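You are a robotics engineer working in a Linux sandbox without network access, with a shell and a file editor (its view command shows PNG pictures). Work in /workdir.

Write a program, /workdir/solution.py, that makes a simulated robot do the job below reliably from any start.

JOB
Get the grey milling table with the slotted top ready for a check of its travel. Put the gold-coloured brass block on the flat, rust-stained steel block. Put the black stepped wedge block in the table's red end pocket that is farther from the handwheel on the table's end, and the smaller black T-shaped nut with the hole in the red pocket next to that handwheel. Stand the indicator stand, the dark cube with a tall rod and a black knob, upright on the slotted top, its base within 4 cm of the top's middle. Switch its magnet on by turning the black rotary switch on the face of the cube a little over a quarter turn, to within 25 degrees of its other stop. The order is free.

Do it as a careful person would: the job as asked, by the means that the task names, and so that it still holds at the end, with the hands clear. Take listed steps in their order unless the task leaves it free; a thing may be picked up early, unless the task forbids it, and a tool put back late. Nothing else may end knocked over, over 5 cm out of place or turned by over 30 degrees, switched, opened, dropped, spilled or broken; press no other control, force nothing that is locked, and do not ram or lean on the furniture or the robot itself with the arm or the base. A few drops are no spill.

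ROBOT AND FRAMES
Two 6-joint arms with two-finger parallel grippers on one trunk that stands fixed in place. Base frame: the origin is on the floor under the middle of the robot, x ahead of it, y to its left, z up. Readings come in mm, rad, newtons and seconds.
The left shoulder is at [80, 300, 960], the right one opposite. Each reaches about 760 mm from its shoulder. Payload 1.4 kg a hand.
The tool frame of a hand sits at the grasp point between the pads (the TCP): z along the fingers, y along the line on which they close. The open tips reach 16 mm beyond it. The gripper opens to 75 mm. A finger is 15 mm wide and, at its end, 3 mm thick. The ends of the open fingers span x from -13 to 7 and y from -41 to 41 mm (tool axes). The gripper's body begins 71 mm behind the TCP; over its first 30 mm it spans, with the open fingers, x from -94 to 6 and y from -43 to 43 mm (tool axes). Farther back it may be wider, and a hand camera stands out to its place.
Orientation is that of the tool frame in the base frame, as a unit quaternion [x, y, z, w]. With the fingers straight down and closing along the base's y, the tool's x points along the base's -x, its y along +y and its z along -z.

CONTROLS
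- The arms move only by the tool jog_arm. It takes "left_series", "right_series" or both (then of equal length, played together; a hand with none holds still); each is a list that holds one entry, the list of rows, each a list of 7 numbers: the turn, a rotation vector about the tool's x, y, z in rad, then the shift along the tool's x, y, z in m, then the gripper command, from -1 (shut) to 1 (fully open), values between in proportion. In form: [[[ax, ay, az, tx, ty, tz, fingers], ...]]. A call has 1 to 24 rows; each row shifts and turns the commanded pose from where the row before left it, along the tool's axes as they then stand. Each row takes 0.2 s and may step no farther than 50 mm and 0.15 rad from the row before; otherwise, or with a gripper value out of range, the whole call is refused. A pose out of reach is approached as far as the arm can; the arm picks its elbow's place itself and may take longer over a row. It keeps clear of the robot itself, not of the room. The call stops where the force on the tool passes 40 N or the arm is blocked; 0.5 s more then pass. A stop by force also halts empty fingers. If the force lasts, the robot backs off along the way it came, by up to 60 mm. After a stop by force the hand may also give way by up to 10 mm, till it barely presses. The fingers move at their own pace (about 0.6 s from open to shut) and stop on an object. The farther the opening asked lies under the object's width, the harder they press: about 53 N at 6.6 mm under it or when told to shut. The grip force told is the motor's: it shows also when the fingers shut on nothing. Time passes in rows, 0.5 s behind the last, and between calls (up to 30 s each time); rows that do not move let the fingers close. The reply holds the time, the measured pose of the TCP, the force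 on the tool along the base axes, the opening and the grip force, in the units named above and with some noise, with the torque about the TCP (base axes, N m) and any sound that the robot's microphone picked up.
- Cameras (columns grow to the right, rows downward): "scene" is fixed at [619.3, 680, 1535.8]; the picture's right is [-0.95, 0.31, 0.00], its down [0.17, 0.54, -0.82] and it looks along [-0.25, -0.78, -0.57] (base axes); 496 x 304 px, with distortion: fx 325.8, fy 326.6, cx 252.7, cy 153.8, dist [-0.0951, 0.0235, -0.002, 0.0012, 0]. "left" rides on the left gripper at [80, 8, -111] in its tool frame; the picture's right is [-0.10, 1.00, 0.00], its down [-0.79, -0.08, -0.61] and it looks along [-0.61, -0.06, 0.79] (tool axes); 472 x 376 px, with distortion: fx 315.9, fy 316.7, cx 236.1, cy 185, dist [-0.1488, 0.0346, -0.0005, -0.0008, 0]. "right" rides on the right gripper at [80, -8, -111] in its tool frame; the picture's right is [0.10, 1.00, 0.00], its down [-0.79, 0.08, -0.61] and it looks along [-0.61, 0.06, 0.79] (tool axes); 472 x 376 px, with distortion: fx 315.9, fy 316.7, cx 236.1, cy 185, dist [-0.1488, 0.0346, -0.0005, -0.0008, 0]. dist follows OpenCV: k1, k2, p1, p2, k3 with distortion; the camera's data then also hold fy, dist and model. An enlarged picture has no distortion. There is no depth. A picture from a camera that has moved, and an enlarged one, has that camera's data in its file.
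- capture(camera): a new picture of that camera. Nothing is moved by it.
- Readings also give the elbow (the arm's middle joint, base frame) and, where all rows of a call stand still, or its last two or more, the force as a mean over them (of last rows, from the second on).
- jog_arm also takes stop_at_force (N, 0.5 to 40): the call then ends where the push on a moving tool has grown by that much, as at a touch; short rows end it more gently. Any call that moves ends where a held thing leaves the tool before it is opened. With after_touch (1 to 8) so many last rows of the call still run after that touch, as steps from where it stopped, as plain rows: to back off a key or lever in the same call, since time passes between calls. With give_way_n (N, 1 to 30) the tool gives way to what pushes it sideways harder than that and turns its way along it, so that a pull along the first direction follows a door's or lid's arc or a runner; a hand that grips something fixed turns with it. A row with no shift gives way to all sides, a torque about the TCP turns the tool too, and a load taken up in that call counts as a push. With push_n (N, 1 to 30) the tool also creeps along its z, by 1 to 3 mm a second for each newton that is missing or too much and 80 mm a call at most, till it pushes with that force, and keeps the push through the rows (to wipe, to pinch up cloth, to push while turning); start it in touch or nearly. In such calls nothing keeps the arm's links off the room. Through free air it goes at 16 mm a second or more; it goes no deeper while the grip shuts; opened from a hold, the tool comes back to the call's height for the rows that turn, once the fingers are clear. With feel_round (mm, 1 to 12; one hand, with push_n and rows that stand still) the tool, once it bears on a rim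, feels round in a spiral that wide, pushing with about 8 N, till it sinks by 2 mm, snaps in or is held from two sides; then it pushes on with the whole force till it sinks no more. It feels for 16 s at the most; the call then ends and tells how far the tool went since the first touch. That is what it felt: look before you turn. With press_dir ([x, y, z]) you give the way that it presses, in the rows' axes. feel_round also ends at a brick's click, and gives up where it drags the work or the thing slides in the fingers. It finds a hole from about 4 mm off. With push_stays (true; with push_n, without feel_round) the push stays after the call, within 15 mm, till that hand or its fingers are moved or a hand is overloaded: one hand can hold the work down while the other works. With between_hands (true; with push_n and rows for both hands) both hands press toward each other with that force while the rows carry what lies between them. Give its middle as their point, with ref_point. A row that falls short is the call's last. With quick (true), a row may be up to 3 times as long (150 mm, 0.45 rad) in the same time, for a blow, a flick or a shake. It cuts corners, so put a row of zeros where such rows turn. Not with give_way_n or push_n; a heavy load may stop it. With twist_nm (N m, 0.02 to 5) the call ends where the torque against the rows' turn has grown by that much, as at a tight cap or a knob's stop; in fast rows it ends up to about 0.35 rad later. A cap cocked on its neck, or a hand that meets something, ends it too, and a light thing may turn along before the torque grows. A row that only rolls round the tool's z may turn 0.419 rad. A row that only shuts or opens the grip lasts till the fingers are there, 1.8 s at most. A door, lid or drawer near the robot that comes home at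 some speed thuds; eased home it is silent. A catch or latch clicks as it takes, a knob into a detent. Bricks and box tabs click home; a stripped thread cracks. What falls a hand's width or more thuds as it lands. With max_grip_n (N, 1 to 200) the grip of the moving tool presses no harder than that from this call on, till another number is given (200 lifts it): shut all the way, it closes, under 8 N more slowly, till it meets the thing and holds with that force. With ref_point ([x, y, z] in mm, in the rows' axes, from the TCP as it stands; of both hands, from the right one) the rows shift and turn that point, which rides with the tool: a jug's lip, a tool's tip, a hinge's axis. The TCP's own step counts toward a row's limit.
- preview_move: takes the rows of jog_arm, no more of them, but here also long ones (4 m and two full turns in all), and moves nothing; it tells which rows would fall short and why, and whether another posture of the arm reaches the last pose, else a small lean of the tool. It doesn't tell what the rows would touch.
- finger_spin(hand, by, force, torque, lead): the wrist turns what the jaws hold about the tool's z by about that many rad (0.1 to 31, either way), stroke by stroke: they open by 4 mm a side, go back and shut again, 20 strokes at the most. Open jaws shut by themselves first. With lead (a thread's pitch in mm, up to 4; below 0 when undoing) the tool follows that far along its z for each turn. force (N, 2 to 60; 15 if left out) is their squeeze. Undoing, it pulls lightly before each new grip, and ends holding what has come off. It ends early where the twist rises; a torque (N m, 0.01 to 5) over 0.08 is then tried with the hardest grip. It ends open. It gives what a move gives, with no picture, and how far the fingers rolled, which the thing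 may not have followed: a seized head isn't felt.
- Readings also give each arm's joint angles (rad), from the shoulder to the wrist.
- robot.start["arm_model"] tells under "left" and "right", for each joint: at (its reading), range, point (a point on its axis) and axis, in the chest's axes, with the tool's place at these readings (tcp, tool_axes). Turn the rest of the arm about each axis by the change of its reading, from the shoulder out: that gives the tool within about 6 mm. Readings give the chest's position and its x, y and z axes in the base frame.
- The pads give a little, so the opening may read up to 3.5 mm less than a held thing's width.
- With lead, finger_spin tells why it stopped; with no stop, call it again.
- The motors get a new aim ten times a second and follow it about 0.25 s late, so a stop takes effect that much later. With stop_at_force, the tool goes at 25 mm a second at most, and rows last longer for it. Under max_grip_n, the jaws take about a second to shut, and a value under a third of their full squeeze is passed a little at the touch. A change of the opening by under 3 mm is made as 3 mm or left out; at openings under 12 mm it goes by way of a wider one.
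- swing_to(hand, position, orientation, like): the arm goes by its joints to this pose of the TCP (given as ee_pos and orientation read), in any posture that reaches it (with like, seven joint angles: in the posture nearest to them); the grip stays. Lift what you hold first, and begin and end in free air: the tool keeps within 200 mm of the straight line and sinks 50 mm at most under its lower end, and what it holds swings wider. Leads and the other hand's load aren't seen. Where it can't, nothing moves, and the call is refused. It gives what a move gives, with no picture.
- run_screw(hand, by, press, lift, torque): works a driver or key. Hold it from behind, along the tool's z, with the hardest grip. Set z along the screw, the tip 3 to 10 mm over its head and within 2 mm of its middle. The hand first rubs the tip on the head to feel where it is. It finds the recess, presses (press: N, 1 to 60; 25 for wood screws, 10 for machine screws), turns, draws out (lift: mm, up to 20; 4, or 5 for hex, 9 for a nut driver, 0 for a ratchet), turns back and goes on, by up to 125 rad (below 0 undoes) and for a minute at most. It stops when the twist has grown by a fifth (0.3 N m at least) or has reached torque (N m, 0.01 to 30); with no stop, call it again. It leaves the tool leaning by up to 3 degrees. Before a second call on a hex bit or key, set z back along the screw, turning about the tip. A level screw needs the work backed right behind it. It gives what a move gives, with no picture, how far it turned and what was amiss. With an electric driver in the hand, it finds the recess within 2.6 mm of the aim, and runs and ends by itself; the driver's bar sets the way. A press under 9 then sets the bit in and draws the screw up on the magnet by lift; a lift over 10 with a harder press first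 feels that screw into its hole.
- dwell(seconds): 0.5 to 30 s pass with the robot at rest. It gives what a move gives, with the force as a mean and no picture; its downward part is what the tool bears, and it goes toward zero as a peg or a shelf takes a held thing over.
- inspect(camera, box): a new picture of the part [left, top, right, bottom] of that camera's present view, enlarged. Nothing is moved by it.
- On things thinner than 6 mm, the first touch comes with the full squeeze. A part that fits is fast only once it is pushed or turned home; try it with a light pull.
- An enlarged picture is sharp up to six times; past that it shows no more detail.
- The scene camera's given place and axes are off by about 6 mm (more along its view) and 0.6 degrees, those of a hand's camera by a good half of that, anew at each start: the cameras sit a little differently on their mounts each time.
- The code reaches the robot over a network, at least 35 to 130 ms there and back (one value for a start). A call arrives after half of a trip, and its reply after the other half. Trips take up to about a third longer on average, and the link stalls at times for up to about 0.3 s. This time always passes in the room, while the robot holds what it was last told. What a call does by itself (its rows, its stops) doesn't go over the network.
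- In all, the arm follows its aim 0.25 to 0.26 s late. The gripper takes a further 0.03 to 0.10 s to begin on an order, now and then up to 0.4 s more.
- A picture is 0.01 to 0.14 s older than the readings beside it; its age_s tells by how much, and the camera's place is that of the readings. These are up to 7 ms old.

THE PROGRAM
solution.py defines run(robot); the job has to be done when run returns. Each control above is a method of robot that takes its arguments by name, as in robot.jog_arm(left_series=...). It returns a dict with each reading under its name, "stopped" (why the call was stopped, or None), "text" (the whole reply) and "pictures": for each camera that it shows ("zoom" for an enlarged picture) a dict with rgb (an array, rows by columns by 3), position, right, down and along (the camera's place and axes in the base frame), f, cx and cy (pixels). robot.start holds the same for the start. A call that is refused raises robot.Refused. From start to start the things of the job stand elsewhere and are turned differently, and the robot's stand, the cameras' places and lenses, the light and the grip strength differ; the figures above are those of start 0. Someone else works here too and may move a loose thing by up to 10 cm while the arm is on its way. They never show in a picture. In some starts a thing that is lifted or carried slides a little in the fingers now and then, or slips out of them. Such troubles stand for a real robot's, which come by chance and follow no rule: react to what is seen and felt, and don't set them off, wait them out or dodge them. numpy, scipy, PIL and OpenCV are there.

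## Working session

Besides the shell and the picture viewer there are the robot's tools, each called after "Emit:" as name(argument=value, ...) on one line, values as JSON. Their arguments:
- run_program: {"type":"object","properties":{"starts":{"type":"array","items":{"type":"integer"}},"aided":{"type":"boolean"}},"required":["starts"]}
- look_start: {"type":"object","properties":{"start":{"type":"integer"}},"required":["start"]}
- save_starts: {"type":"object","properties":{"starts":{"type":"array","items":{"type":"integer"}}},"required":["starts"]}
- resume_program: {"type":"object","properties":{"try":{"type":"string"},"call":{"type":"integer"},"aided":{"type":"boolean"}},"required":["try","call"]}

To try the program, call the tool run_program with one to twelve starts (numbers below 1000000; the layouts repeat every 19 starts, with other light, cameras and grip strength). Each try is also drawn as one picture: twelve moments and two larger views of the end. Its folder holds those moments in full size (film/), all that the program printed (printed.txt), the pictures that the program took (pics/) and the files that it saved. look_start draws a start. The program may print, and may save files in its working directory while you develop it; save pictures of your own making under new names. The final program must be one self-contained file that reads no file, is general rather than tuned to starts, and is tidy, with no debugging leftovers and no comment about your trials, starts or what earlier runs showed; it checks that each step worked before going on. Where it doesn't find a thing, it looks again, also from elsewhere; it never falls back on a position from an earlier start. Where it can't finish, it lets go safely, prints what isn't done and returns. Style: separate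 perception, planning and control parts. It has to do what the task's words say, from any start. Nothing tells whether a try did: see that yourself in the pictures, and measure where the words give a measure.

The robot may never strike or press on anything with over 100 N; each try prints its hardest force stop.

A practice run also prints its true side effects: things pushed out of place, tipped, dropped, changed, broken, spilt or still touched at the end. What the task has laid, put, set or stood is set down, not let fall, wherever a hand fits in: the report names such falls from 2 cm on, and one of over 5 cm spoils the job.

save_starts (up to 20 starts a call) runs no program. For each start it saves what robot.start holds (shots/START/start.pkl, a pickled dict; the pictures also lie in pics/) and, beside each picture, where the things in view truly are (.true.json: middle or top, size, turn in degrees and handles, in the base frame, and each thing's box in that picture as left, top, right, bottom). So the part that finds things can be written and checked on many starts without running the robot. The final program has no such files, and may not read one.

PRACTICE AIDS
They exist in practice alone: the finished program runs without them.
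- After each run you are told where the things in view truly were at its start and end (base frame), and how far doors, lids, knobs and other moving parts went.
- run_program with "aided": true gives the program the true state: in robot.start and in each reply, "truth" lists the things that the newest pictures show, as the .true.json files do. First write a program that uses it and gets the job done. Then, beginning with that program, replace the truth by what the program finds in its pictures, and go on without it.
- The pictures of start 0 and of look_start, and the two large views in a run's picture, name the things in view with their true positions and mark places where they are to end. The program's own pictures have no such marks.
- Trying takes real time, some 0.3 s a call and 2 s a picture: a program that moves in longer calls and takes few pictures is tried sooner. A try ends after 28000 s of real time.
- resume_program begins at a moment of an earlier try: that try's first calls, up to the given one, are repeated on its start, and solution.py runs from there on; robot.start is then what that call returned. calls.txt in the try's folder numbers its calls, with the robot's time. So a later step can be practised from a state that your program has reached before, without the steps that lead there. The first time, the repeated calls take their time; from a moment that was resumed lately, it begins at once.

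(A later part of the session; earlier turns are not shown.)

```bash
cd /workdir/dev; cat p6_arm.py p7_plan.py
```

```text
# ---------------------------------------------------------------- planning: the arm

JOINTS = [0, 1, 3, 4, 5, 6]     # the third of the seven readings belongs to no joint
STRAIGHT = np.array([0, 0, np.pi / 2, 0, np.pi / 2, 0])    # upper arm up, the rest pointing ahead


def rotate_about(axis, angles):
    cross = np.cross(np.eye(3), axis)
    return (np.eye(3) + np.sin(angles)[..., None, None] * cross
            + (1 - np.cos(angles))[..., None, None] * (cross @ cross))


class Arm:
    """Kinematics of one arm. All methods take single values or stacks of them."""

    def __init__(self, start, side):
        self.footing, self.offsets = np.eye(4), np.zeros(6)
        model = start["arm_model"][side]
        chest = pose(start["chest position"], np.transpose(start["chest axes"]))
        self.limits = np.array(model["range"])[JOINTS]
        self.at = np.array(model["at"])[JOINTS]
        self.points = place(chest, np.array(model["point"])[JOINTS])
        self.axes = unit(np.array(model["axis"])[JOINTS] @ chest[:3, :3].T)
        self.tool = chest @ pose(model["tcp"], Rotation.from_matrix(np.transpose(model["tool_axes"])).as_matrix())
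        self.tool, self.points, self.axes = self.chain(STRAIGHT)
        self.at = STRAIGHT
        self.base = self.points[0]
        self.wrist = np.array([self.points[4, 0], *self.points[5, 1:]])
        self.wrist_in_tool = place(inverse(self.tool), self.wrist)
        self.senses = np.sign([self.axes[0, 2], 1, 1, 1, self.axes[4, 2], self.axes[5, 0]])

    def corrected(self, errors):
        """This arm with its foot nudged by errors[:6] and errors[6:] added to its joint readings."""
        arm = copy.copy(self)
        arm.footing, arm.offsets = nudged(pose(self.base), errors[:6]) @ pose(-self.base), errors[6:]
        return arm

    def chain(self, joints):
        """The tool's pose, and each joint's point and axis."""
        joints = np.asarray(joints, float) + self.offsets
        rotation = np.broadcast_to(self.footing[:3, :3], (*joints.shape[:-1], 3, 3))
        offset = np.broadcast_to(self.footing[:3, 3], (*joints.shape[:-1], 3))
        points, axes = [], []
        for i, (point, axis) in enumerate(zip(self.points, self.axes)):
            points.append(rotation @ point + offset)
            axes.append(rotation @ axis)
            rotation = rotation @ rotate_about(axis, joints[..., i] - self.at[i])
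            offset = points[-1] - rotation @ point
        tool = np.zeros((*joints.shape[:-1], 4, 4))
        tool[..., :3, :3] = rotation @ self.tool[:3, :3]
        tool[..., :3, 3] = rotation @ self.tool[:3, 3] + offset
        tool[..., 3, 3] = 1
        return tool, np.stack(points, -2), np.stack(axes, -2)

    def forward(self, joints):
        return self.chain(joints)[0]

    def solve(self, tool):
        """Elbow-up joint angles for the pose, and the room (rad) left to the nearest joint limit."""
        tool = inverse(self.footing) @ tool
        x_axis, z_axis = tool[..., :3, 0], tool[..., :3, 2]
        wrist = tool[..., :3, :3] @ self.wrist_in_tool + tool[..., :3, 3] - self.base
        swing = np.arctan2(wrist[..., 1], wrist[..., 0])
        outward = np.stack([np.cos(swing), np.sin(swing), 0 * swing], -1)
        pitch = np.arctan2(-z_axis[..., 2], (z_axis * outward).sum(-1))
        bend = np.arcsin(np.clip((z_axis * np.cross(Z, outward)).sum(-1), -1, 1))
        below = -np.sin(pitch)[..., None] * outward - np.cos(pitch)[..., None] * Z
        roll = np.arctan2((np.cross(below, x_axis) * z_axis).sum(-1), (below * x_axis).sum(-1))
        shoulder, elbow, knuckle = ((point - self.base) @ [1, 0, 1j] for point in self.points[1:4])
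        goal = ((wrist * outward).sum(-1) + 1j * wrist[..., 2] - shoulder
                - (self.wrist[0] - self.points[3, 0]) * np.exp(-1j * pitch))
        upper, fore = elbow - shoulder, knuckle - elbow
        cosine = (abs(goal) ** 2 - abs(upper) ** 2 - abs(fore) ** 2) / (2 * abs(upper) * abs(fore))
        flex = np.arccos(np.clip(cosine, -1, 1))
        lean = np.angle(upper) - np.angle(goal / (abs(upper) + abs(fore) * np.exp(-1j * flex)))
        fold = flex - np.angle(upper / fore)
        angles = np.stack([swing, wrap(lean), fold, pitch - wrap(lean) - fold, bend, roll], -1)
        joints = STRAIGHT + self.senses * angles - self.offsets
        room = np.minimum(joints - self.limits[:, 0], self.limits[:, 1] - joints).min(-1)
        return joints, np.minimum(room, np.where(cosine < 1, 0.5 * (flex - 0.15), 1 - cosine))


FINGERS_DOWN = np.diag([-1.0, 1.0, -1.0])


def tool_axes(heading, tilt, lean=0.0):
    """The fingers tilt from straight down toward the heading, the camera trailing; lean slopes the jaws."""
    heading, tilt, lean = np.broadcast_arrays(heading, tilt, lean)
    return rotate_about(Z, heading) @ rotate_about(X, lean) @ rotate_about(-Y, tilt) @ FINGERS_DOWN


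def to_polar(arm, tool):
    """Bearing, radius and height about the arm's foot, heading from the bearing, tilt and lean."""
    x, y = tool[:2, 3] - arm.base[:2]
    heading, lean, pitch = Rotation.from_matrix(tool[:3, :3] @ FINGERS_DOWN).as_euler("ZXY")
    bearing = np.arctan2(y, x)
    return np.array([bearing, np.hypot(x, y), tool[2, 3], wrap(heading - bearing), -pitch, lean])


def from_polar(arm, polar):
    bearing, radius, height, heading, tilt, lean = np.moveaxis(np.asarray(polar, float), -1, 0)
    tool = np.tile(np.eye(4), (*bearing.shape, 1, 1))
    tool[..., :3, :3] = tool_axes(bearing + heading, tilt, lean)
    tool[..., :3, 3] = np.stack([arm.base[0] + radius * np.cos(bearing),
                                 arm.base[1] + radius * np.sin(bearing), height], -1)
    return tool


# ---------------------------------------------------------------- planning: clearance

def finger_balls():
    """Balls (x, y from the pad, z, radius) that fill a finger."""
    balls, z = [], 14.5
    while z > -58:
        low, high, thick = (np.interp(-z, -FINGER_CUTS[:, 0], FINGER_CUTS[:, i]) for i in (1, 2, 3))
        radius = thick / 2
        count = int((high - low - thick) / max(1.5 * radius, 5)) + 2
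        balls += [(x, radius, z, radius) for x in np.linspace(low + radius, high - radius, count)]
        z -= max(1.3 * radius, 4)
    return np.array([*balls, *[(x, 16, -62, 12) for x in (-78, -58, -38, -18, 0)]])


FINGER_BALLS = finger_balls()
BODY_BALLS = np.array([*[(x, y, -82, 14) for x, y in grid(np.linspace(-82, -6, 5), (-31, -10, 10, 31))],
                       *[(-44, 0, z, 32) for z in (-110, -135, -160)], (-82, 0, -108, 20),
                       *[(x, 0, -120, 9) for x in np.arange(-5, 70, 12)], (86, 0, -120, 20)])


def hand_balls(opening):
    """Balls that fill the hand, with a margin that grows with the distance from the tips."""
    fingers = FINGER_BALLS + [0, opening / 2, 0, 0]
    balls = np.vstack([fingers, fingers * [1, -1, 1, 1], BODY_BALLS])
    balls[:, 3] += 0.04 * np.hypot(balls[:, 0], balls[:, 2] - TIP)
    return balls


def load_balls(thing, frame):
    """Points all over the thing at that pose, as balls without a radius."""
    points = []
    for low, high in thing.boxes:
        lattice = grid(*[np.linspace(a, b, int((b - a) / 16) + 2) for a, b in zip(low, high)])
        points.append(lattice[(np.isclose(lattice, low) | np.isclose(lattice, high)).any(1)])
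    points = place(frame, np.vstack(points))
    return np.c_[points, np.zeros(len(points))]


def arm_balls(arm, joints):
    """Balls round the forearm and the wrist motors, in the base frame."""
    _, points, axes = arm.chain(joints)
    motor = axes[..., 4, :] * arm.senses[4]
    centres = [points[..., 2, :] + part * (points[..., 3, :] - points[..., 2, :]) for part in np.linspace(0, 1, 7)]
    centres += [points[..., 4, :] + reach * motor for reach in (-35, 0, 25)]
    centres.append((points[..., 3, :] + points[..., 4, :]) / 2)
    return np.stack(centres, -2), np.array([45.0] * 7 + [38.0] * 4)


@dataclass
class Block:
    """A box that is in the way."""
    frame: np.ndarray
    low: tuple
    high: tuple
    margin: float = 0.0

    def distance(self, points):
        beyond = (np.abs(place(inverse(self.frame), points) - np.add(self.low, self.high) / 2)
                  - np.subtract(self.high, self.low) / 2)
        outside = np.maximum(beyond, 0)
        inside = np.minimum(np.maximum(np.maximum(beyond[..., 0], beyond[..., 1]), beyond[..., 2]), 0)
        return np.sqrt(np.einsum("...i,...i", outside, outside)) + inside - self.margin


FAR_ENOUGH = 40.0


def gaps(frames, balls, blocks):
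    """For each of a stack of frames, the least gap between the blocks and the balls that ride in it."""
    centres = balls[:, :3] @ np.swapaxes(frames[:, :3, :3], 1, 2) + frames[:, None, :3, 3]
    middle = (balls[:, :3].min(0) + balls[:, :3].max(0)) / 2
    radius = (np.linalg.norm(balls[:, :3] - middle, axis=1) + balls[:, 3]).max()
    middles, least = frames[:, :3, :3] @ middle + frames[:, :3, 3], np.full(len(frames), FAR_ENOUGH)
    for block in blocks:
        near = block.distance(middles) - radius < least
        least[near] = np.minimum(least[near], (block.distance(centres[near]) - balls[:, 3]).min(1))
    return least


def clearance(arm, joints, balls, blocks):
    """For each posture, the least gap between the blocks and the arm with these tool-frame balls."""
    links, radii = arm_balls(arm, joints)
    return np.min([gaps(arm.forward(joints), balls, blocks),
                   *[(block.distance(links) - radii).min(1) for block in blocks]], 0)


def furniture(table):
    """The milling table with its slides, wheels and screws, and the bench under it."""
    bench = -TABLE_HEIGHT
    return [*[Block(table, low, high) for low, high in TABLE_BOXES],
            Block(table, (-150, -215, bench - 60), (900, 1200, bench)),
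            Block(table, (-135, -130, bench), (135, 135, -42), 4),
            Block(table, (-115, -60, bench), (-80, 65, -17), 6),
            Block(table, (-185, -45, -112), (-110, 60, -22), 8),
            Block(table, (-240, 20, -95), (-170, 55, -62), 8),
            Block(table, (-55, -245, -50), (55, -220, -3), 1),
            Block(table, (-45, -300, -68), (45, -262, 22), 6),
            Block(table, (0, -360, -65), (35, -290, -35), 8)]


def blocks_of(thing, frame, margin=3.0):
    return [Block(frame, low, high, margin) for low, high in thing.boxes]


# ---------------------------------------------------------------- planning: paths

POLAR_SCALE = np.array([450, 1, 1, 150, 150, 150])     # makes the polar coordinates about millimetres
PATH_GAP, AMPLE_GAP, LEAST_ROOM = 10.0, 32.0, 0.09


def lattice_route(shape, start, goal, nodes, tolls):
    """The cheapest way between two cells of a lattice, as indices of its nodes."""
    cells = grid(*map(np.arange, shape))
    usable = np.flatnonzero(np.isfinite(tolls))
    pairs = usable[KDTree(cells[usable]).query_pairs(1.8, output_type="ndarray")]
    costs = np.linalg.norm(np.subtract(*nodes[pairs.T]) * POLAR_SCALE, axis=1) * tolls[pairs].mean(1) + 1e-3
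    start, goal = (np.ravel_multi_index(cell, shape) for cell in (start, goal))
    totals, before = dijkstra(csr_matrix((costs, pairs.T), (len(nodes),) * 2), False, start, True)
    if not np.isfinite(totals[goal]):
        raise Failure("there is no free path")
    route = [goal]
    while route[0] != start:
        route.insert(0, before[route[0]])
    return route, totals[route]


def plan_path(arm, start, goal, balls, blocks, carrying):
    """Polar waypoints of a free path. A load keeps its attitude and stays as low as it can."""
    ends = np.array([start, goal])
    end_joints, end_room = arm.solve(ends)
    end_gaps, least_room = clearance(arm, end_joints, balls, blocks), min(LEAST_ROOM / 2, end_room.min() - 0.01)
    first, last = to_polar(arm, start), to_polar(arm, goal)

    def tolls(polar):
        """The cost of a millimetre at each pose; infinite where it is not free."""
        tools = from_polar(arm, polar)
        joints, room = arm.solve(tools)
        gap = np.full(len(polar), -np.inf)
        gap[room > least_room] = clearance(arm, joints[room > least_room], balls, blocks)
        away = np.linalg.norm(tools[:, None, :3, 3] - ends[:, :3, 3], axis=2)
        needed = np.minimum((end_gaps - 1 + 0.1 * np.maximum(away - 25, 0)).min(1), PATH_GAP)
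        toll = (1 + 12 * np.maximum(1 - gap / AMPLE_GAP, 0) ** 2 + np.maximum(1 - room / 0.2, 0)
                + carrying * (polar[:, 2] - min(first[2], last[2])) / 150)
        return np.where(gap > needed, toll, np.inf)

    def straight(a, b):
        length = np.linalg.norm((b - a) * POLAR_SCALE)
        return length, tolls(np.linspace(a, b, int(length / 10) + 3))

    length, direct = straight(first, last)
    if direct.max() <= max(direct[0], direct[-1]) + 0.1 and direct.mean() < 2.5:
        return np.array([first, last])
    steps = int(length / 28) + 2
    axes = np.arange(-2, steps + 3) / steps, np.arange(-5, 2) * 24, np.arange(9) * 17, (-0.2, 0, 0.2)
    cells = grid(*axes)
    nodes = first + cells[:, :1] * (last - first) + np.pad(cells[:, 1:], ((0, 0), (1, 2)))
    route, totals = lattice_route(tuple(map(len, axes)), (2, 5, 0, 1), (steps + 2, 5, 0, 1), nodes,
                                  np.concatenate([tolls(part) for part in np.array_split(nodes, steps // 2)]))
    kept = [0]
    while kept[-1] < len(route) - 1:
        for ahead in range(len(route) - 1, kept[-1], -1):
            length, along = straight(nodes[route[kept[-1]]], nodes[route[ahead]])
            if length * along.mean() <= totals[ahead] - totals[kept[-1]]:
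                break
        kept.append(ahead)
    return nodes[route][kept]


def paced(waypoints, scale, stride):
    """Points along the straight pieces, at most stride apart and closer together near both ends."""
    marks = np.r_[0, np.cumsum(np.linalg.norm(np.diff(waypoints, axis=0) * scale, axis=1) + 1e-6)]
    pace = np.ones(int(np.ceil(marks[-1] / stride + 1.5)))
    for index, slow in enumerate((0.35, 0.7)[:len(pace) // 2]):
        pace[index] = pace[-1 - index] = slow
    along = np.cumsum(pace) / pace.sum() * marks[-1]
    return np.stack([np.interp(along, marks, column) for column in np.transpose(waypoints)], 1)


def straight_line(start, goal, stride):
    change = difference(goal, start)
    return [nudged(start, step) for step in paced(np.array([0 * change, change]), np.repeat([1, 200], 3), stride)]


def straight_lines(poses, stride):
    return [step for start, goal in zip(poses, poses[1:]) for step in straight_line(start, goal, stride)]


def polar_line(arm, waypoints, stride):
    return list(from_polar(arm, paced(waypoints, [480, 1, 1, 260, 260, 260], stride)))


MOST_ROWS = 24


def row_share(change):
    """The change of a pose, as a share of what one row may do."""
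    return max(np.linalg.norm(change[:3]) / 49.5, np.linalg.norm(change[3:]) / 0.149)


def thinned(poses):
    """As few of the poses after the first as rows can follow without cutting corners."""
    def is_row(first, last):
        ends = np.array([difference(poses[index], poses[first]) for index in range(first + 1, last + 1)])
        aside = np.linalg.norm(np.cross(ends[:, :3], unit(ends[-1, :3])), axis=1)
        return row_share(ends[-1]) < 1 and aside.max() < 8

    kept = [0]
    for index in range(2, len(poses)):
        if not is_row(kept[-1], index):
            kept.append(index - 1)
    return [poses[index] for index in (*kept[1:], -1)]


# ---------------------------------------------------------------- planning: grasps and placements

@dataclass
class Grasp:
    tool: np.ndarray       # in the frame of the thing's foot, while it is held
    grip: Grip
    width: float
    opening: float         # of the jaws on their way to it
    cost: float = 0.0
    skew: float = 0.0      # by how much the closing jaws turn the thing

    @property
    def taking(self):
        """The tool before the jaws close."""
        return level_pose(0, 0, 0, self.skew) @ self.tool

    @property
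    def release(self):
        return self.width + 4


@dataclass
class Site:
    """A place where a thing is taken up or set down."""
    foot: np.ndarray
    cost: float = 0.0
    lift: float = 25.0     # the height to which the thing is raised there


def grasps_of(thing, spare, skews=(0,)):
    """All ways to take the thing as it lies, with level jaws that open by spare more than it is wide."""
    grasps, guarded = [], blocks_of(thing, thing.rest, 2.0)[1:]
    for grip in thing.grips:
        axis, centre = thing.rest[:3, :3] @ grip.axis, place(thing.rest, grip.centre)
        if abs(axis[2]) > 0.1 or grip.lowest > centre[2]:
            continue
        for side, tilt in grid((-1, 1), thing.tilts):
            rotation = tool_axes(np.arctan2(axis[1], axis[0]) + side * np.pi / 2, tilt)
            tool = pose(centre - rotation[:, 2] * (TIP - grip.depth), rotation)
            tips = place(tool, [(x, 0, TIP) for x in FINGER_CUTS[0, 1:3]])[:, 2].min()
            tool = shifted(tool, Z * max(grip.lowest - tips, 0))
            cost = grip.cost + ((tilt - thing.tilts[0]) / np.ptp(thing.tilts) * 2.5 - 1) ** 2
            if not guarded or gaps(tool[None], hand_balls(grip.width), guarded)[0] > 0:
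                grasps += [Grasp(tool, grip, grip.width, min(grip.width + spare + 30 * abs(skew), FULL_OPENING),
                                 cost + 15 * abs(skew), skew) for skew in skews]
    return grasps


def approach(tool, lift):
    """The two poses by way of which the open hand comes to a grasp and leaves it: farther off, and just above."""
    above = shifted(tool, np.multiply.outer(lift - 19, Z))
    return shifted(above, Z * 8 - tool[..., :3, 2] * 32), above


def reach_costs(arm, tools, balls, blocks):
    """For each tool pose, how awkward it is; infinite where it is out of reach or touches something."""
    joints, room = arm.solve(tools)
    costs, within = np.full(room.shape, np.inf), room > LEAST_ROOM
    if within.any():
        gap = clearance(arm, joints[within], balls, blocks)
        cramped = (np.maximum(0.3 - room[within], 0) / 0.15) ** 2 + np.maximum(1 - gap / 4, 0) ** 2
        costs[within] = np.where(gap > 0, cramped, np.inf)
    return costs


def site_costs(arm, grasps, sites, blocks, taking):
    """For each grasp and site, the cost of taking the thing up there, or of setting it down."""
    tools = np.array([grasp.taking if taking else grasp.tool for grasp in grasps])
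    tools, lifts = np.array([site.foot for site in sites]) @ tools[:, None], np.array([site.lift for site in sites])
    stages = (tools, 1.0), (shifted(tools, np.outer(lifts, Z)), 0.3), (approach(tools, lifts)[0], 0.3)
    openings = np.array([grasp.opening if taking else grasp.release for grasp in grasps])
    costs = np.zeros(tools.shape[:2]) + [0 if taking else site.cost for site in sites]
    for opening in set(openings):
        for stage, weight in stages:
            possible = np.isfinite(costs) & (openings == opening)[:, None]
            costs[possible] += weight * reach_costs(arm, stage[possible], hand_balls(opening), blocks)
    return costs


def vacant(thing, sites, blocks):
    """The sites at which the thing would touch none of the blocks."""
    feet = np.reshape([site.foot for site in sites], (-1, 4, 4))
    return [site for site, gap in zip(sites, gaps(feet, load_balls(thing, thing.rest), blocks)) if gap > 3]


@dataclass
class Leg:
    """One hand takes the thing with one grasp and sets it down at the site."""
    hand: object
    grasp: Grasp
    site: Site
    cost: float


LEG_COST = 4.0


def plan_legs(thing, hands, origin, goals, stopovers, blocks, spare):
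    """First legs of the ways to bring the thing to a goal in up to three legs, the best first."""
    def taking(hand, grasps, sites):
        return LEG_COST + np.c_[[grasp.cost for grasp in grasps]] + site_costs(hand.arm, grasps, sites, blocks, True)

    def setting(hand, grasps, sites):
        return site_costs(hand.arm, grasps, sites, blocks, False)

    def legs_to(sites, remaining):
        for hand in hands:
            costs = taking(hand, first, [origin])[:, 0]
            usable = [index for index in np.argsort(costs)[:60] if np.isfinite(costs[index])]
            if usable:
                totals = costs[usable, None] + setting(hand, [first[i] for i in usable], sites) + remaining
                yield from (Leg(hand, first[i], sites[row.argmin()], row.min()) for i, row in zip(usable, totals))

    if not goals:
        return []
    first, later = grasps_of(thing, spare, np.multiply(thing.skews, DEG)), grasps_of(thing, spare)
    legs = list(legs_to(goals, 0))
    if stopovers and legs and min(leg.cost for leg in legs) > 2.5 * LEG_COST:
        retaking = np.array([taking(hand, later, stopovers) for hand in hands])
        stopping = np.array([setting(hand, later, stopovers) for hand in hands])
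        ending = np.array([setting(hand, later, goals).min(1) for hand in hands])
        remaining = np.full(len(stopovers), np.inf)
        for _ in range(2):
            remaining = (retaking + np.minimum(ending, (stopping + remaining).min(2))[..., None]).min((0, 1))
        legs += legs_to(stopovers, remaining)
    return sorted([leg for leg in legs if np.isfinite(leg.cost)], key=lambda leg: leg.cost)


def way_out(thing, foot, lift, blocks):
    """The shortest level shift after which the thing can be lifted without touching the blocks."""
    balls = load_balls(thing, thing.rest)
    shifts = [reach * turn(Z * angle)[0] for reach in (0, 15, 30, 45, 60) for angle in np.arange(0, 360, 30) * DEG]
    start = gaps(shifted(foot, Z * 4)[None], balls, blocks)[0]
    for shift in shifts:
        sliding = gaps(np.array([shifted(foot, Z * 4 + part * shift) for part in np.linspace(0, 1, 6)]), balls, blocks)
        rising = gaps(np.array([shifted(foot, shift + Z * z) for z in np.arange(8, lift + 8, 6)]), balls, blocks)
        if sliding.min() > min(start, 3) - 0.5 and rising.min() > (6 if shift.any() else 1):
            return shift
    raise Failure(f"the {thing.name} is hemmed in")


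# ---------------------------------------------------------------- planning: the switch

SWITCH_TILTS = np.array([20, 26, 32, 38]) * DEG
SWITCH_OPENING = 23.0


def switch_grasp(tilt):
    """The tool in the blade's frame: the jaws across the blade, the hand raised toward its upper end."""
    rotation = turn(-X * tilt) @ np.c_[Y, -X, Z]
    foremost = place(pose(rotation=rotation), [(x, 0, TIP) for x in FINGER_CUTS[0, 1:3]])
    corner = foremost[foremost[:, 2].argmax()]
    return pose([0, 2, -BLADE_FOOT - 0.5] - corner, rotation)


def switch_costs(arm, stands, blocks):
    """For each pose of the stand and each tilt, the cost of turning the switch through."""
    blades = np.array([blade_pose(np.eye(4), turned) for turned in np.linspace(0, SWITCH_TRAVEL, 5)])
    tools = stands[:, None, None] @ blades @ np.array([switch_grasp(tilt) for tilt in SWITCH_TILTS])[:, None]
    tools = np.concatenate([tools, tools[:, :, [0, -1]] @ pose(-Z * 30)], 2)
    costs = reach_costs(arm, tools, hand_balls(SWITCH_OPENING), blocks)
    return costs.max(2) + costs.mean(2) + SWITCH_TILTS
```

```bash
cd /workdir/dev; cat p8_hand.py x_debug.py; cat lg.sh mk.sh ed.py
```

```text
# ---------------------------------------------------------------- control: one hand

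class Calibration:
    """A Kalman filter for the difference between a hand's read pose and its true one.

    The errors are those of the arm's foot, of its joint readings, and a rest that belongs to the posture.
    """
    PRIOR = spreads([12] * 3, [0.6 * DEG] * 3, [2 * DEG] * 6, [1.3] * 3, [0.3 * DEG] * 3)

    def __init__(self, nominal):
        self.nominal = nominal
        self.errors, self.covariance = np.zeros(18), self.PRIOR.copy()
        self.posture = np.zeros(6)

    @property
    def arm(self):
        return self.nominal.corrected(self.errors[:12])

    def true_pose(self, reading, change=0.0):
        errors = self.errors + change
        return nudged(self.nominal.corrected(errors[:12]).forward(self.nominal.solve(reading)[0]), errors[12:])

    def joints_for(self, tool):
        """The joint readings at which the tool truly has that pose."""
        return self.arm.solve(nudged(tool, -self.errors[12:]))[0]

    def move_to(self, reading):
        """The part that belongs to the posture fades as the arm leaves it."""
        posture = self.nominal.solve(reading)[0]
        kept = np.repeat([1, np.exp(-np.linalg.norm(posture - self.posture) / 0.8 - 0.03)], [12, 6])
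        self.errors = self.errors * kept
        self.covariance = self.covariance * np.outer(kept, kept) + self.PRIOR * (1 - kept ** 2)
        self.posture = posture

    def slopes(self, reading, mount):
        frame, steps = self.true_pose(reading) @ mount, np.sqrt(self.PRIOR) / 100
        return np.stack([difference(self.true_pose(reading, step) @ mount, frame) / step.sum() for step in steps], 1)

    def doubt(self, reading, mount):
        """The covariance of the pose of something that is mounted on the tool."""
        slopes = self.slopes(reading, mount)
        return slopes @ self.covariance @ slopes.T

    def learn(self, reading, mount, fit):
        slopes, doubt = self.slopes(reading, mount), self.doubt(reading, mount)
        gain = self.covariance @ slopes.T @ np.linalg.inv(doubt)
        self.errors = self.errors + gain @ fit.parameters[:6]
        self.covariance = self.covariance - gain @ (doubt - fit.covariance[:6, :6]) @ gain.T


# The joints are soft: each trails its command by its friction, and gives way to weight.
PLAY = np.array([0.25, 0.6, 0.5, 0.35, 0.33, 0.27]) * DEG
STIFFNESS = np.array([77, 77, 77, 9, 9, 9]) * 1000.0     # N mm a radian


class Hand:
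    """Moves one hand to true poses, and corrects its readings by what its camera sees."""

    def __init__(self, robot, side):
        self.robot, self.side = robot, side
        self.nominal = Arm(robot.start, side)
        self.calibration = Calibration(self.nominal)
        self.take_readings(robot.start)
        self.rest_here()
        self.jaws = self.opening
        self.mount = inverse(self.reading) @ View(robot.start["pictures"][side]).told
        self.mount_measured = False
        self.load, self.grasp = None, None
        self.borne = 0.0       # the share of the load's weight that the commands allow for
        self.way_back = []     # the poses by which the hand gets clear of its work

    @property
    def arm(self):
        return self.calibration.arm

    @property
    def tool(self):
        return self.calibration.true_pose(self.reading)

    @property
    def aim(self):
        return self.calibration.true_pose(self.nominal.forward(self.posture))

    @property
    def held(self):
        """The load's pose in the tool's frame."""
        return inverse(self.grasp.tool) @ self.load.rest

    def take_readings(self, reply):
        rotation = Rotation.from_quat(reply[f"{self.side}_orientation"]).as_matrix()
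        self.reading = pose(reply[f"{self.side}_ee_pos"], rotation)
        self.joints = self.nominal.solve(self.reading)[0]
        self.opening = reply[f"{self.side}_opening"]

    def rest_here(self):
        self.command, self.posture = self.reading, self.joints
        self.sense, self.trim = np.zeros((2, 6))     # each joint's last direction, and its learnt lead

    def reaches(self, commands):
        """Whether no command lies farther beyond the joints' limits than the present one."""
        room = self.nominal.solve(np.array([self.command, *commands]))[1]
        return room.min() > min(room[0], 0) - 0.02

    def rows_for(self, commands):
        rows, fingers = [], float(np.clip(2 * self.jaws / FULL_OPENING - 1, -1, 1))
        for command in commands:
            change = difference(command, self.command)
            count = int(row_share(change)) + 1
            for _ in range(count):
                step = inverse(self.command) @ nudged(self.command, change / count)
                rows.append([*turn_vector(step).tolist(), *(step[:3, 3] / 1000).tolist(), fingers])
                self.command = nudged(self.command, change / count)
        return rows

    def halt(self, reason):
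        self.rest_here()
        raise Failure(f"a move of the {self.side} hand failed ({reason})")

    def send(self, commands, **options):
        if not self.reaches(commands):
            self.posture = self.joints
            raise Failure(f"a pose is out of the {self.side} hand's reach")
        rows = self.rows_for(commands)
        for first in range(0, len(rows), MOST_ROWS):
            try:
                reply = self.robot.jog_arm(**{f"{self.side}_series": [rows[first:first + MOST_ROWS]]}, **options)
            except self.robot.Refused as refusal:
                self.halt(refusal)
            self.take_readings(reply)
            if reply["stopped"]:
                self.halt(reply["stopped"])
        if self.miss(self.aim) > 50:
            self.halt("it ended far from its aim")

    def miss(self, tool):
        """How far the hand is from that pose, in about millimetres at its fingers."""
        return np.linalg.norm(difference(tool, self.tool) * np.repeat([1, 50], 3))

    def sag(self):
        """By how much each joint's command has to lead for the weight of the load."""
        if not self.load:
            return np.zeros(6)
        tool, points, axes = self.nominal.chain(self.posture)
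        levers = place(tool @ self.held, self.load.filling.mean(0)) - points
        return (axes * np.cross(levers, Z)).sum(1) * self.borne * self.load.weight / STIFFNESS

    def commands_for(self, tools, borne=None):
        """The commands that lead through the poses, while the share of the load that is borne goes to borne."""
        commands, shares = [], np.linspace(self.borne, self.borne if borne is None else borne, len(tools) + 1)
        for tool, self.borne in zip(tools, shares[1:]):
            posture = self.calibration.joints_for(tool)
            self.sense = np.clip(self.sense + (posture - self.posture) / (0.15 * DEG), -1, 1)
            self.posture = posture
            commands.append(self.nominal.forward(posture + PLAY * self.sense + self.trim + self.sag()))
        return commands

    def follow(self, tools, borne=None, **options):
        self.send(self.commands_for(tools, borne), **options)

    def line(self, tool, stride=10.0, **options):
        self.follow(straight_line(self.aim, tool, stride), **options)

    def travel(self, waypoints, stride):
        self.trim = self.trim / 2
        self.follow(polar_line(self.arm, waypoints, stride))

    def settle(self, tool, tolerance=1.5):
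        """Leads the commands, within a gentle limit, until the tool is truly there."""
        for _ in range(3):
            if self.miss(tool) < tolerance:
                return
            short, limit = self.posture - self.joints, 2 * PLAY + 0.5 * np.abs(self.sag())
            self.trim = np.clip(self.trim + short * np.where(short * self.sense > 0, 0.8, 0.4), -limit, limit)
            self.posture = self.joints
            self.follow([tool])

    def set_jaws(self, opening):
        self.jaws = opening
        self.send([self.command])

    def withdraw(self):
        way, self.way_back = self.way_back, []
        if way:
            self.follow(straight_lines([self.aim, *way], 10), borne=1.0 if self.load else 0.0)

    def balls(self):
        balls = hand_balls(self.opening)
        return np.vstack([balls, load_balls(self.load, self.held)]) if self.load else balls

    def picture(self):
        """The camera's view, at the pose that the calibration expects."""
        view = View(self.robot.capture(camera=self.side)["pictures"][self.side])
        if not self.mount_measured and not self.load:
            mount = measure_mount(view, self.reading, self.opening)
            self.mount, self.mount_measured = self.mount if mount is None else mount, mount is not None
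        self.calibration.move_to(self.reading)
        view.pose, view.fixtures = self.tool @ self.mount, hand_fixtures(self.mount, self.opening)
        if self.load:
            held = fit_load(view, self.load, self.held, self.mount)
            if held is not None:
                self.grasp.tool = self.load.rest @ inverse(held)
            view.fixtures.append((self.load.shape, inverse(self.mount) @ self.held))
        return view

    def doubt(self):
        return self.calibration.doubt(self.reading, self.mount)

    def learn(self, view, fit):
        self.calibration.learn(self.reading, self.mount, fit)
        view.pose = self.tool @ self.mount

    def look(self, scene):
        """Takes a picture and corrects the calibration by the table; tells whether the table showed."""
        view = self.picture()
        fit = fit_camera(view, self.doubt(), scene.table, scene.blockers(None)[1:])
        if fit:
            self.learn(view, fit)
        return view, fit is not None

    def look_at(self, scene, thing):
        """Takes a picture and brings the thing's pose up to date from it."""
        view, _ = self.look(scene)
        fit, sighting = find_again(scene, view, self.doubt(), thing)
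        if sighting.quality < LIKELY:
            scene.misses[thing].append(thing.foot[:3, 3])
            raise Failure(f"the {thing.name} is not where it was")
        self.learn(view, fit)
        thing.frame = sighting.frame
        return view


# ---- development only
import pickle, time as _time, traceback
np.set_printoptions(precision=1, suppress=True, linewidth=200)
NM={'brass block':'brass block','steel block':'steel block','wedge block':'step block','T-nut':'T-slot nut','indicator stand':'magnetic indicator stand'}
DBG={'n':0,'calls':0,'truth':{},'back':None,'t0':_time.time(),'job':None,'pics':0}
LOG=open('log.txt','w')
def log(*a): print('[%d %ds]'%(DBG['calls'],_time.time()-DBG['t0']),*a,file=LOG,flush=True)
def v6(d): return '%s %s'%(d[:3],d[3:]/DEG)
def draw(view,items,scale=1,gain=1.0):
    im=cv2.resize(np.clip(view.rgb[...,::-1]*gain,0,255).astype(np.uint8),None,fx=scale,fy=scale,interpolation=cv2.INTER_CUBIC)
    for k,(shape,frame) in enumerate(items):
        o=outline_of(view,shape,frame,max(0.5,5/scale/view.scale(frame[:3,3])))
        for p in view.project(place(frame,o.points)):
            x,y=((p+0.5)*scale-0.5).round().astype(int)
            if 0<=x<im.shape[1] and 0<=y<im.shape[0]: im[y,x]=[(0,255,0),(255,255,0),(0,255,255),(255,0,255)][k%4]
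    return im
def keep(name,view,items,**extra):
    name='d%03d_%s'%(DBG['calls'],name); cv2.imwrite(name+'.png',draw(view,items))
    pickle.dump(dict(pic=view.raw,pose=view.pose,**extra),open(name+'.pkl','wb'))
def err(thing,frame):
    t=DBG['truth'].get(NM[thing.name])
    if t is None or frame is None or DBG['back'] is None: return ''
    F=DBG['back']@frame; c=(thing.shape.corners.min(0)+thing.shape.corners.max(0))/2*[0,0,1]
    return 'err %s %.0f tilt %s'%(place(F,c)-t['centre'],wrap(yaw_of(F)-t['yaw']*DEG,thing.period)/DEG,t.get('tilt'))
class Spy:
    def __init__(s,robot): s.r=robot; s.start=robot.start; s.Refused=robot.Refused; s.note(robot.start)
    def note(s,r):
        for t in r.get('truth') or []: DBG['truth'][t['name']]=t
    def __getattr__(s,name):
        def call(**k):
            DBG['calls']+=1; r=getattr(s.r,name)(**k); s.note(r); DBG['reply']=r
            if r.get('stopped'): log('STOPPED',r['stopped'])
            for w in ('sound','thud','click'):
                if w in r['text']: log('SOUND',[l for l in r['text'].split('\n') if w in l]); break
            return r
        return call
def spy(owner,name,after=None,before=None):
    f=getattr(owner,name) if owner else globals()[name]
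    def g(*a,**k):
        if before: before(*a,**k)
        r=f(*a,**k)
        if after: after(r,*a,**k)
        return r
    if owner: setattr(owner,name,g)
    else: globals()[name]=g
spy(View,'__init__',lambda r,s,p:setattr(s,'raw',p))
def _table(T,cam,*a):
    if T is None: return log("table none")
    th=DBG['truth']
    if 'left red pocket' in th and 'right red pocket' in th:
        DBG['back']=pose((np.array(th['left red pocket']['top'])+th['right red pocket']['top'])/2+[0,0,16])@inverse(T)
    log('table',T[:3,3],'%.1f'%(yaw_of(T)/DEG)); pickle.dump(dict(table=T,camera=cam.overview.pose,told=cam.overview.told,truth=dict(th)),open('table.pkl','wb'))
spy(SceneCamera,'find_table',_table)
def _ex(r,s,thing,frame,rest): log('  examine',thing.name,'%.2f'%r.quality,'' if r.frame is None else place(inverse(s.table),r.frame[:3,3]),err(thing,r.frame))
spy(Scene,'examine',_ex)
def _zoom(view,s,points): pickle.dump(dict(pic=view.raw,pose=view.pose,points=points),open('z%03d.pkl'%DBG['calls'],'wb'))
spy(SceneCamera,'zoom',_zoom)
spy(Worker,'survey',lambda r,w:log('survey',[(t.name[:5],None if t.frame is None else (*place(inverse(w.scene.table),t.frame[:3,3]).round().astype(int).tolist(),round(yaw_of(t.frame)/DEG))) for t in w.scene.things]))
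spy(None,'measure_mount',lambda r,view,tool,op:log('mount',None if r is None else r[:3,3]))
_locate=locate
def locate(t,p): DBG['fit']=f=_locate(t,p); return f
def _cam(r,view,doubt,table,blockers):
    f=DBG['fit']; log('  camera','OK' if r else 'NO','%.2f'%f.support[0],f.counts[0],v6(f.parameters),'sd',v6(np.sqrt(np.diag(doubt))))
    e=view.pose; view.pose=nudged(e,f.parameters); keep('cam',view,[(TABLE_RIMS,table)],expected=e,doubt=doubt,table=table); view.pose=e
spy(None,'fit_camera',_cam)
def _thing(r,scene,view,doubt,thing):
    f,s=r; log('  thing',thing.name,'%.2f (%.2f)'%(s.quality,f.support[0]),f.counts[0],'cam',v6(f.parameters[:6]),'moved','' if s.frame is None else v6(difference(s.frame,thing.frame)),err(thing,s.frame))
    e=view.pose; view.pose=nudged(e,f.parameters[:6]); keep('thing',view,[(thing.shape,thing.frame if s.frame is None else s.frame)],expected=e,doubt=doubt,name_=thing.name,frame=thing.frame,found=s.frame); view.pose=e
spy(None,'find_again',_thing)
def _load(r,view,thing,held,mount):
    f=DBG['fit']; e=view.pose; tool=e@inverse(mount); log('  load','%.2f'%f.support[0],f.counts[0],f.parameters*[1,1,1/DEG],'SLID' if r is not None else '',err(thing,tool@(held if r is None else r)))
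    keep('load',view,[(thing.shape,tool@held)]+([] if r is None else [(thing.shape,tool@r)]),held=held,mount=mount,name_=thing.name)
spy(None,'fit_load',_load)
def _sw(r,view,stand):
    log('  switch %.0f'%(r[0]/DEG),r[1][:3,3]-stand[:3,3],'%.2f'%r[2],'truth',DBG['truth'].get('magnet switch',{}).get('now')); keep('switch',view,[(BLADE_SHAPE,blade_pose(r[1],r[0]))],stand=stand)
spy(None,'fit_switch',_sw)
def _send(r,s,commands,**k): log('    %s %d'%(s.side[0],len(commands)),'at',s.tool[:3,3],'miss',v6(difference(s.tool,s.aim)),'trim',s.trim/DEG,'open %.1f'%s.opening)
DATA=[]
def _data(r,s,commands,**k):
    R=DBG['reply']; DATA.append(dict(call=DBG['calls'],side=s.side,commands=list(commands),reading=s.reading,q=R[s.side+'_joint angles'],F=R[s.side+'_contact_force'],posture=s.posture,sense=s.sense,trim=s.trim,sag=s.sag(),borne=s.borne,T=R[s.side+'_ft_torque'],load=s.load and s.load.name,opening=s.opening,true=s.tool))
    pickle.dump(DATA,open('data.pkl','wb'))
spy(Hand,'send',_send); spy(Hand,'send',_data)
def _legs(l,scene,hands,thing,goals,spare):
    if not l: return log('plan',thing.name,'none',len(goals))
    T=scene.table; p=to_polar(l.hand.arm,thing.foot@l.grasp.tool)
    log('plan',thing.name,l.hand.side,'cost %.1f'%l.cost,'width',l.grasp.grip.width,'low',l.grasp.grip.lowest,'skew %.0f tilt %.0f head %.0f'%(l.grasp.skew/DEG,p[4]/DEG,p[3]/DEG),'to',place(inverse(T),l.site.foot[:3,3]),'%.0f'%(yaw_of(l.site.foot)/DEG),'goal' if any(l.site is g for g in goals) else 'stop')
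spy(None,'next_leg',_legs)
for _n in ('take','lift','heave','set_down','lower','release','turn_switch','calibrate','put_aside','look_over','let_go','overlook'):
    spy(Worker,_n,before=lambda *a,_n=_n,**k:log('==',_n))
spy(Job,'__init__',lambda r,s,robot:DBG.__setitem__('job',s))
spy(Failure,'__init__',lambda r,s,*a:log('FAILURE',type(s).__name__,*a))
_run=run
def run(robot):
    try: _run(Spy(robot))
    except Exception: log(traceback.format_exc()); print(traceback.format_exc()[-600:])
    log('end')
#!/bin/bash
# brief log: ./lg.sh RUN [from]
grep -v -E '^\[[0-9]+ [0-9]+s\] +(l|r) [0-9]+ at|examine|camera OK|mount|== (lower|lift|release|take|set_down)' /workdir/runs/$1/log.txt | sed -E 's/ +/ /g; s/ cam \[[^]]*\] \[[^]]*\]//; s/ sd \[.*//' | cut -c1-170 | tail -n +${2:-1}
#!/bin/bash
cd /workdir/dev; cat p[0-9]_*.py "$@" > ../solution.py
def sub(f,a,b):
    s=open(f).read(); assert s.count(a)==1,(f,s.count(a),a); open(f,'w').write(s.replace(a,b))
def between(f,a,b,new):
    s=open(f).read(); i=s.index(a); j=s.index(b,i+1) if b else len(s); open(f,'w').write(s[:i]+new+s[j:])
```

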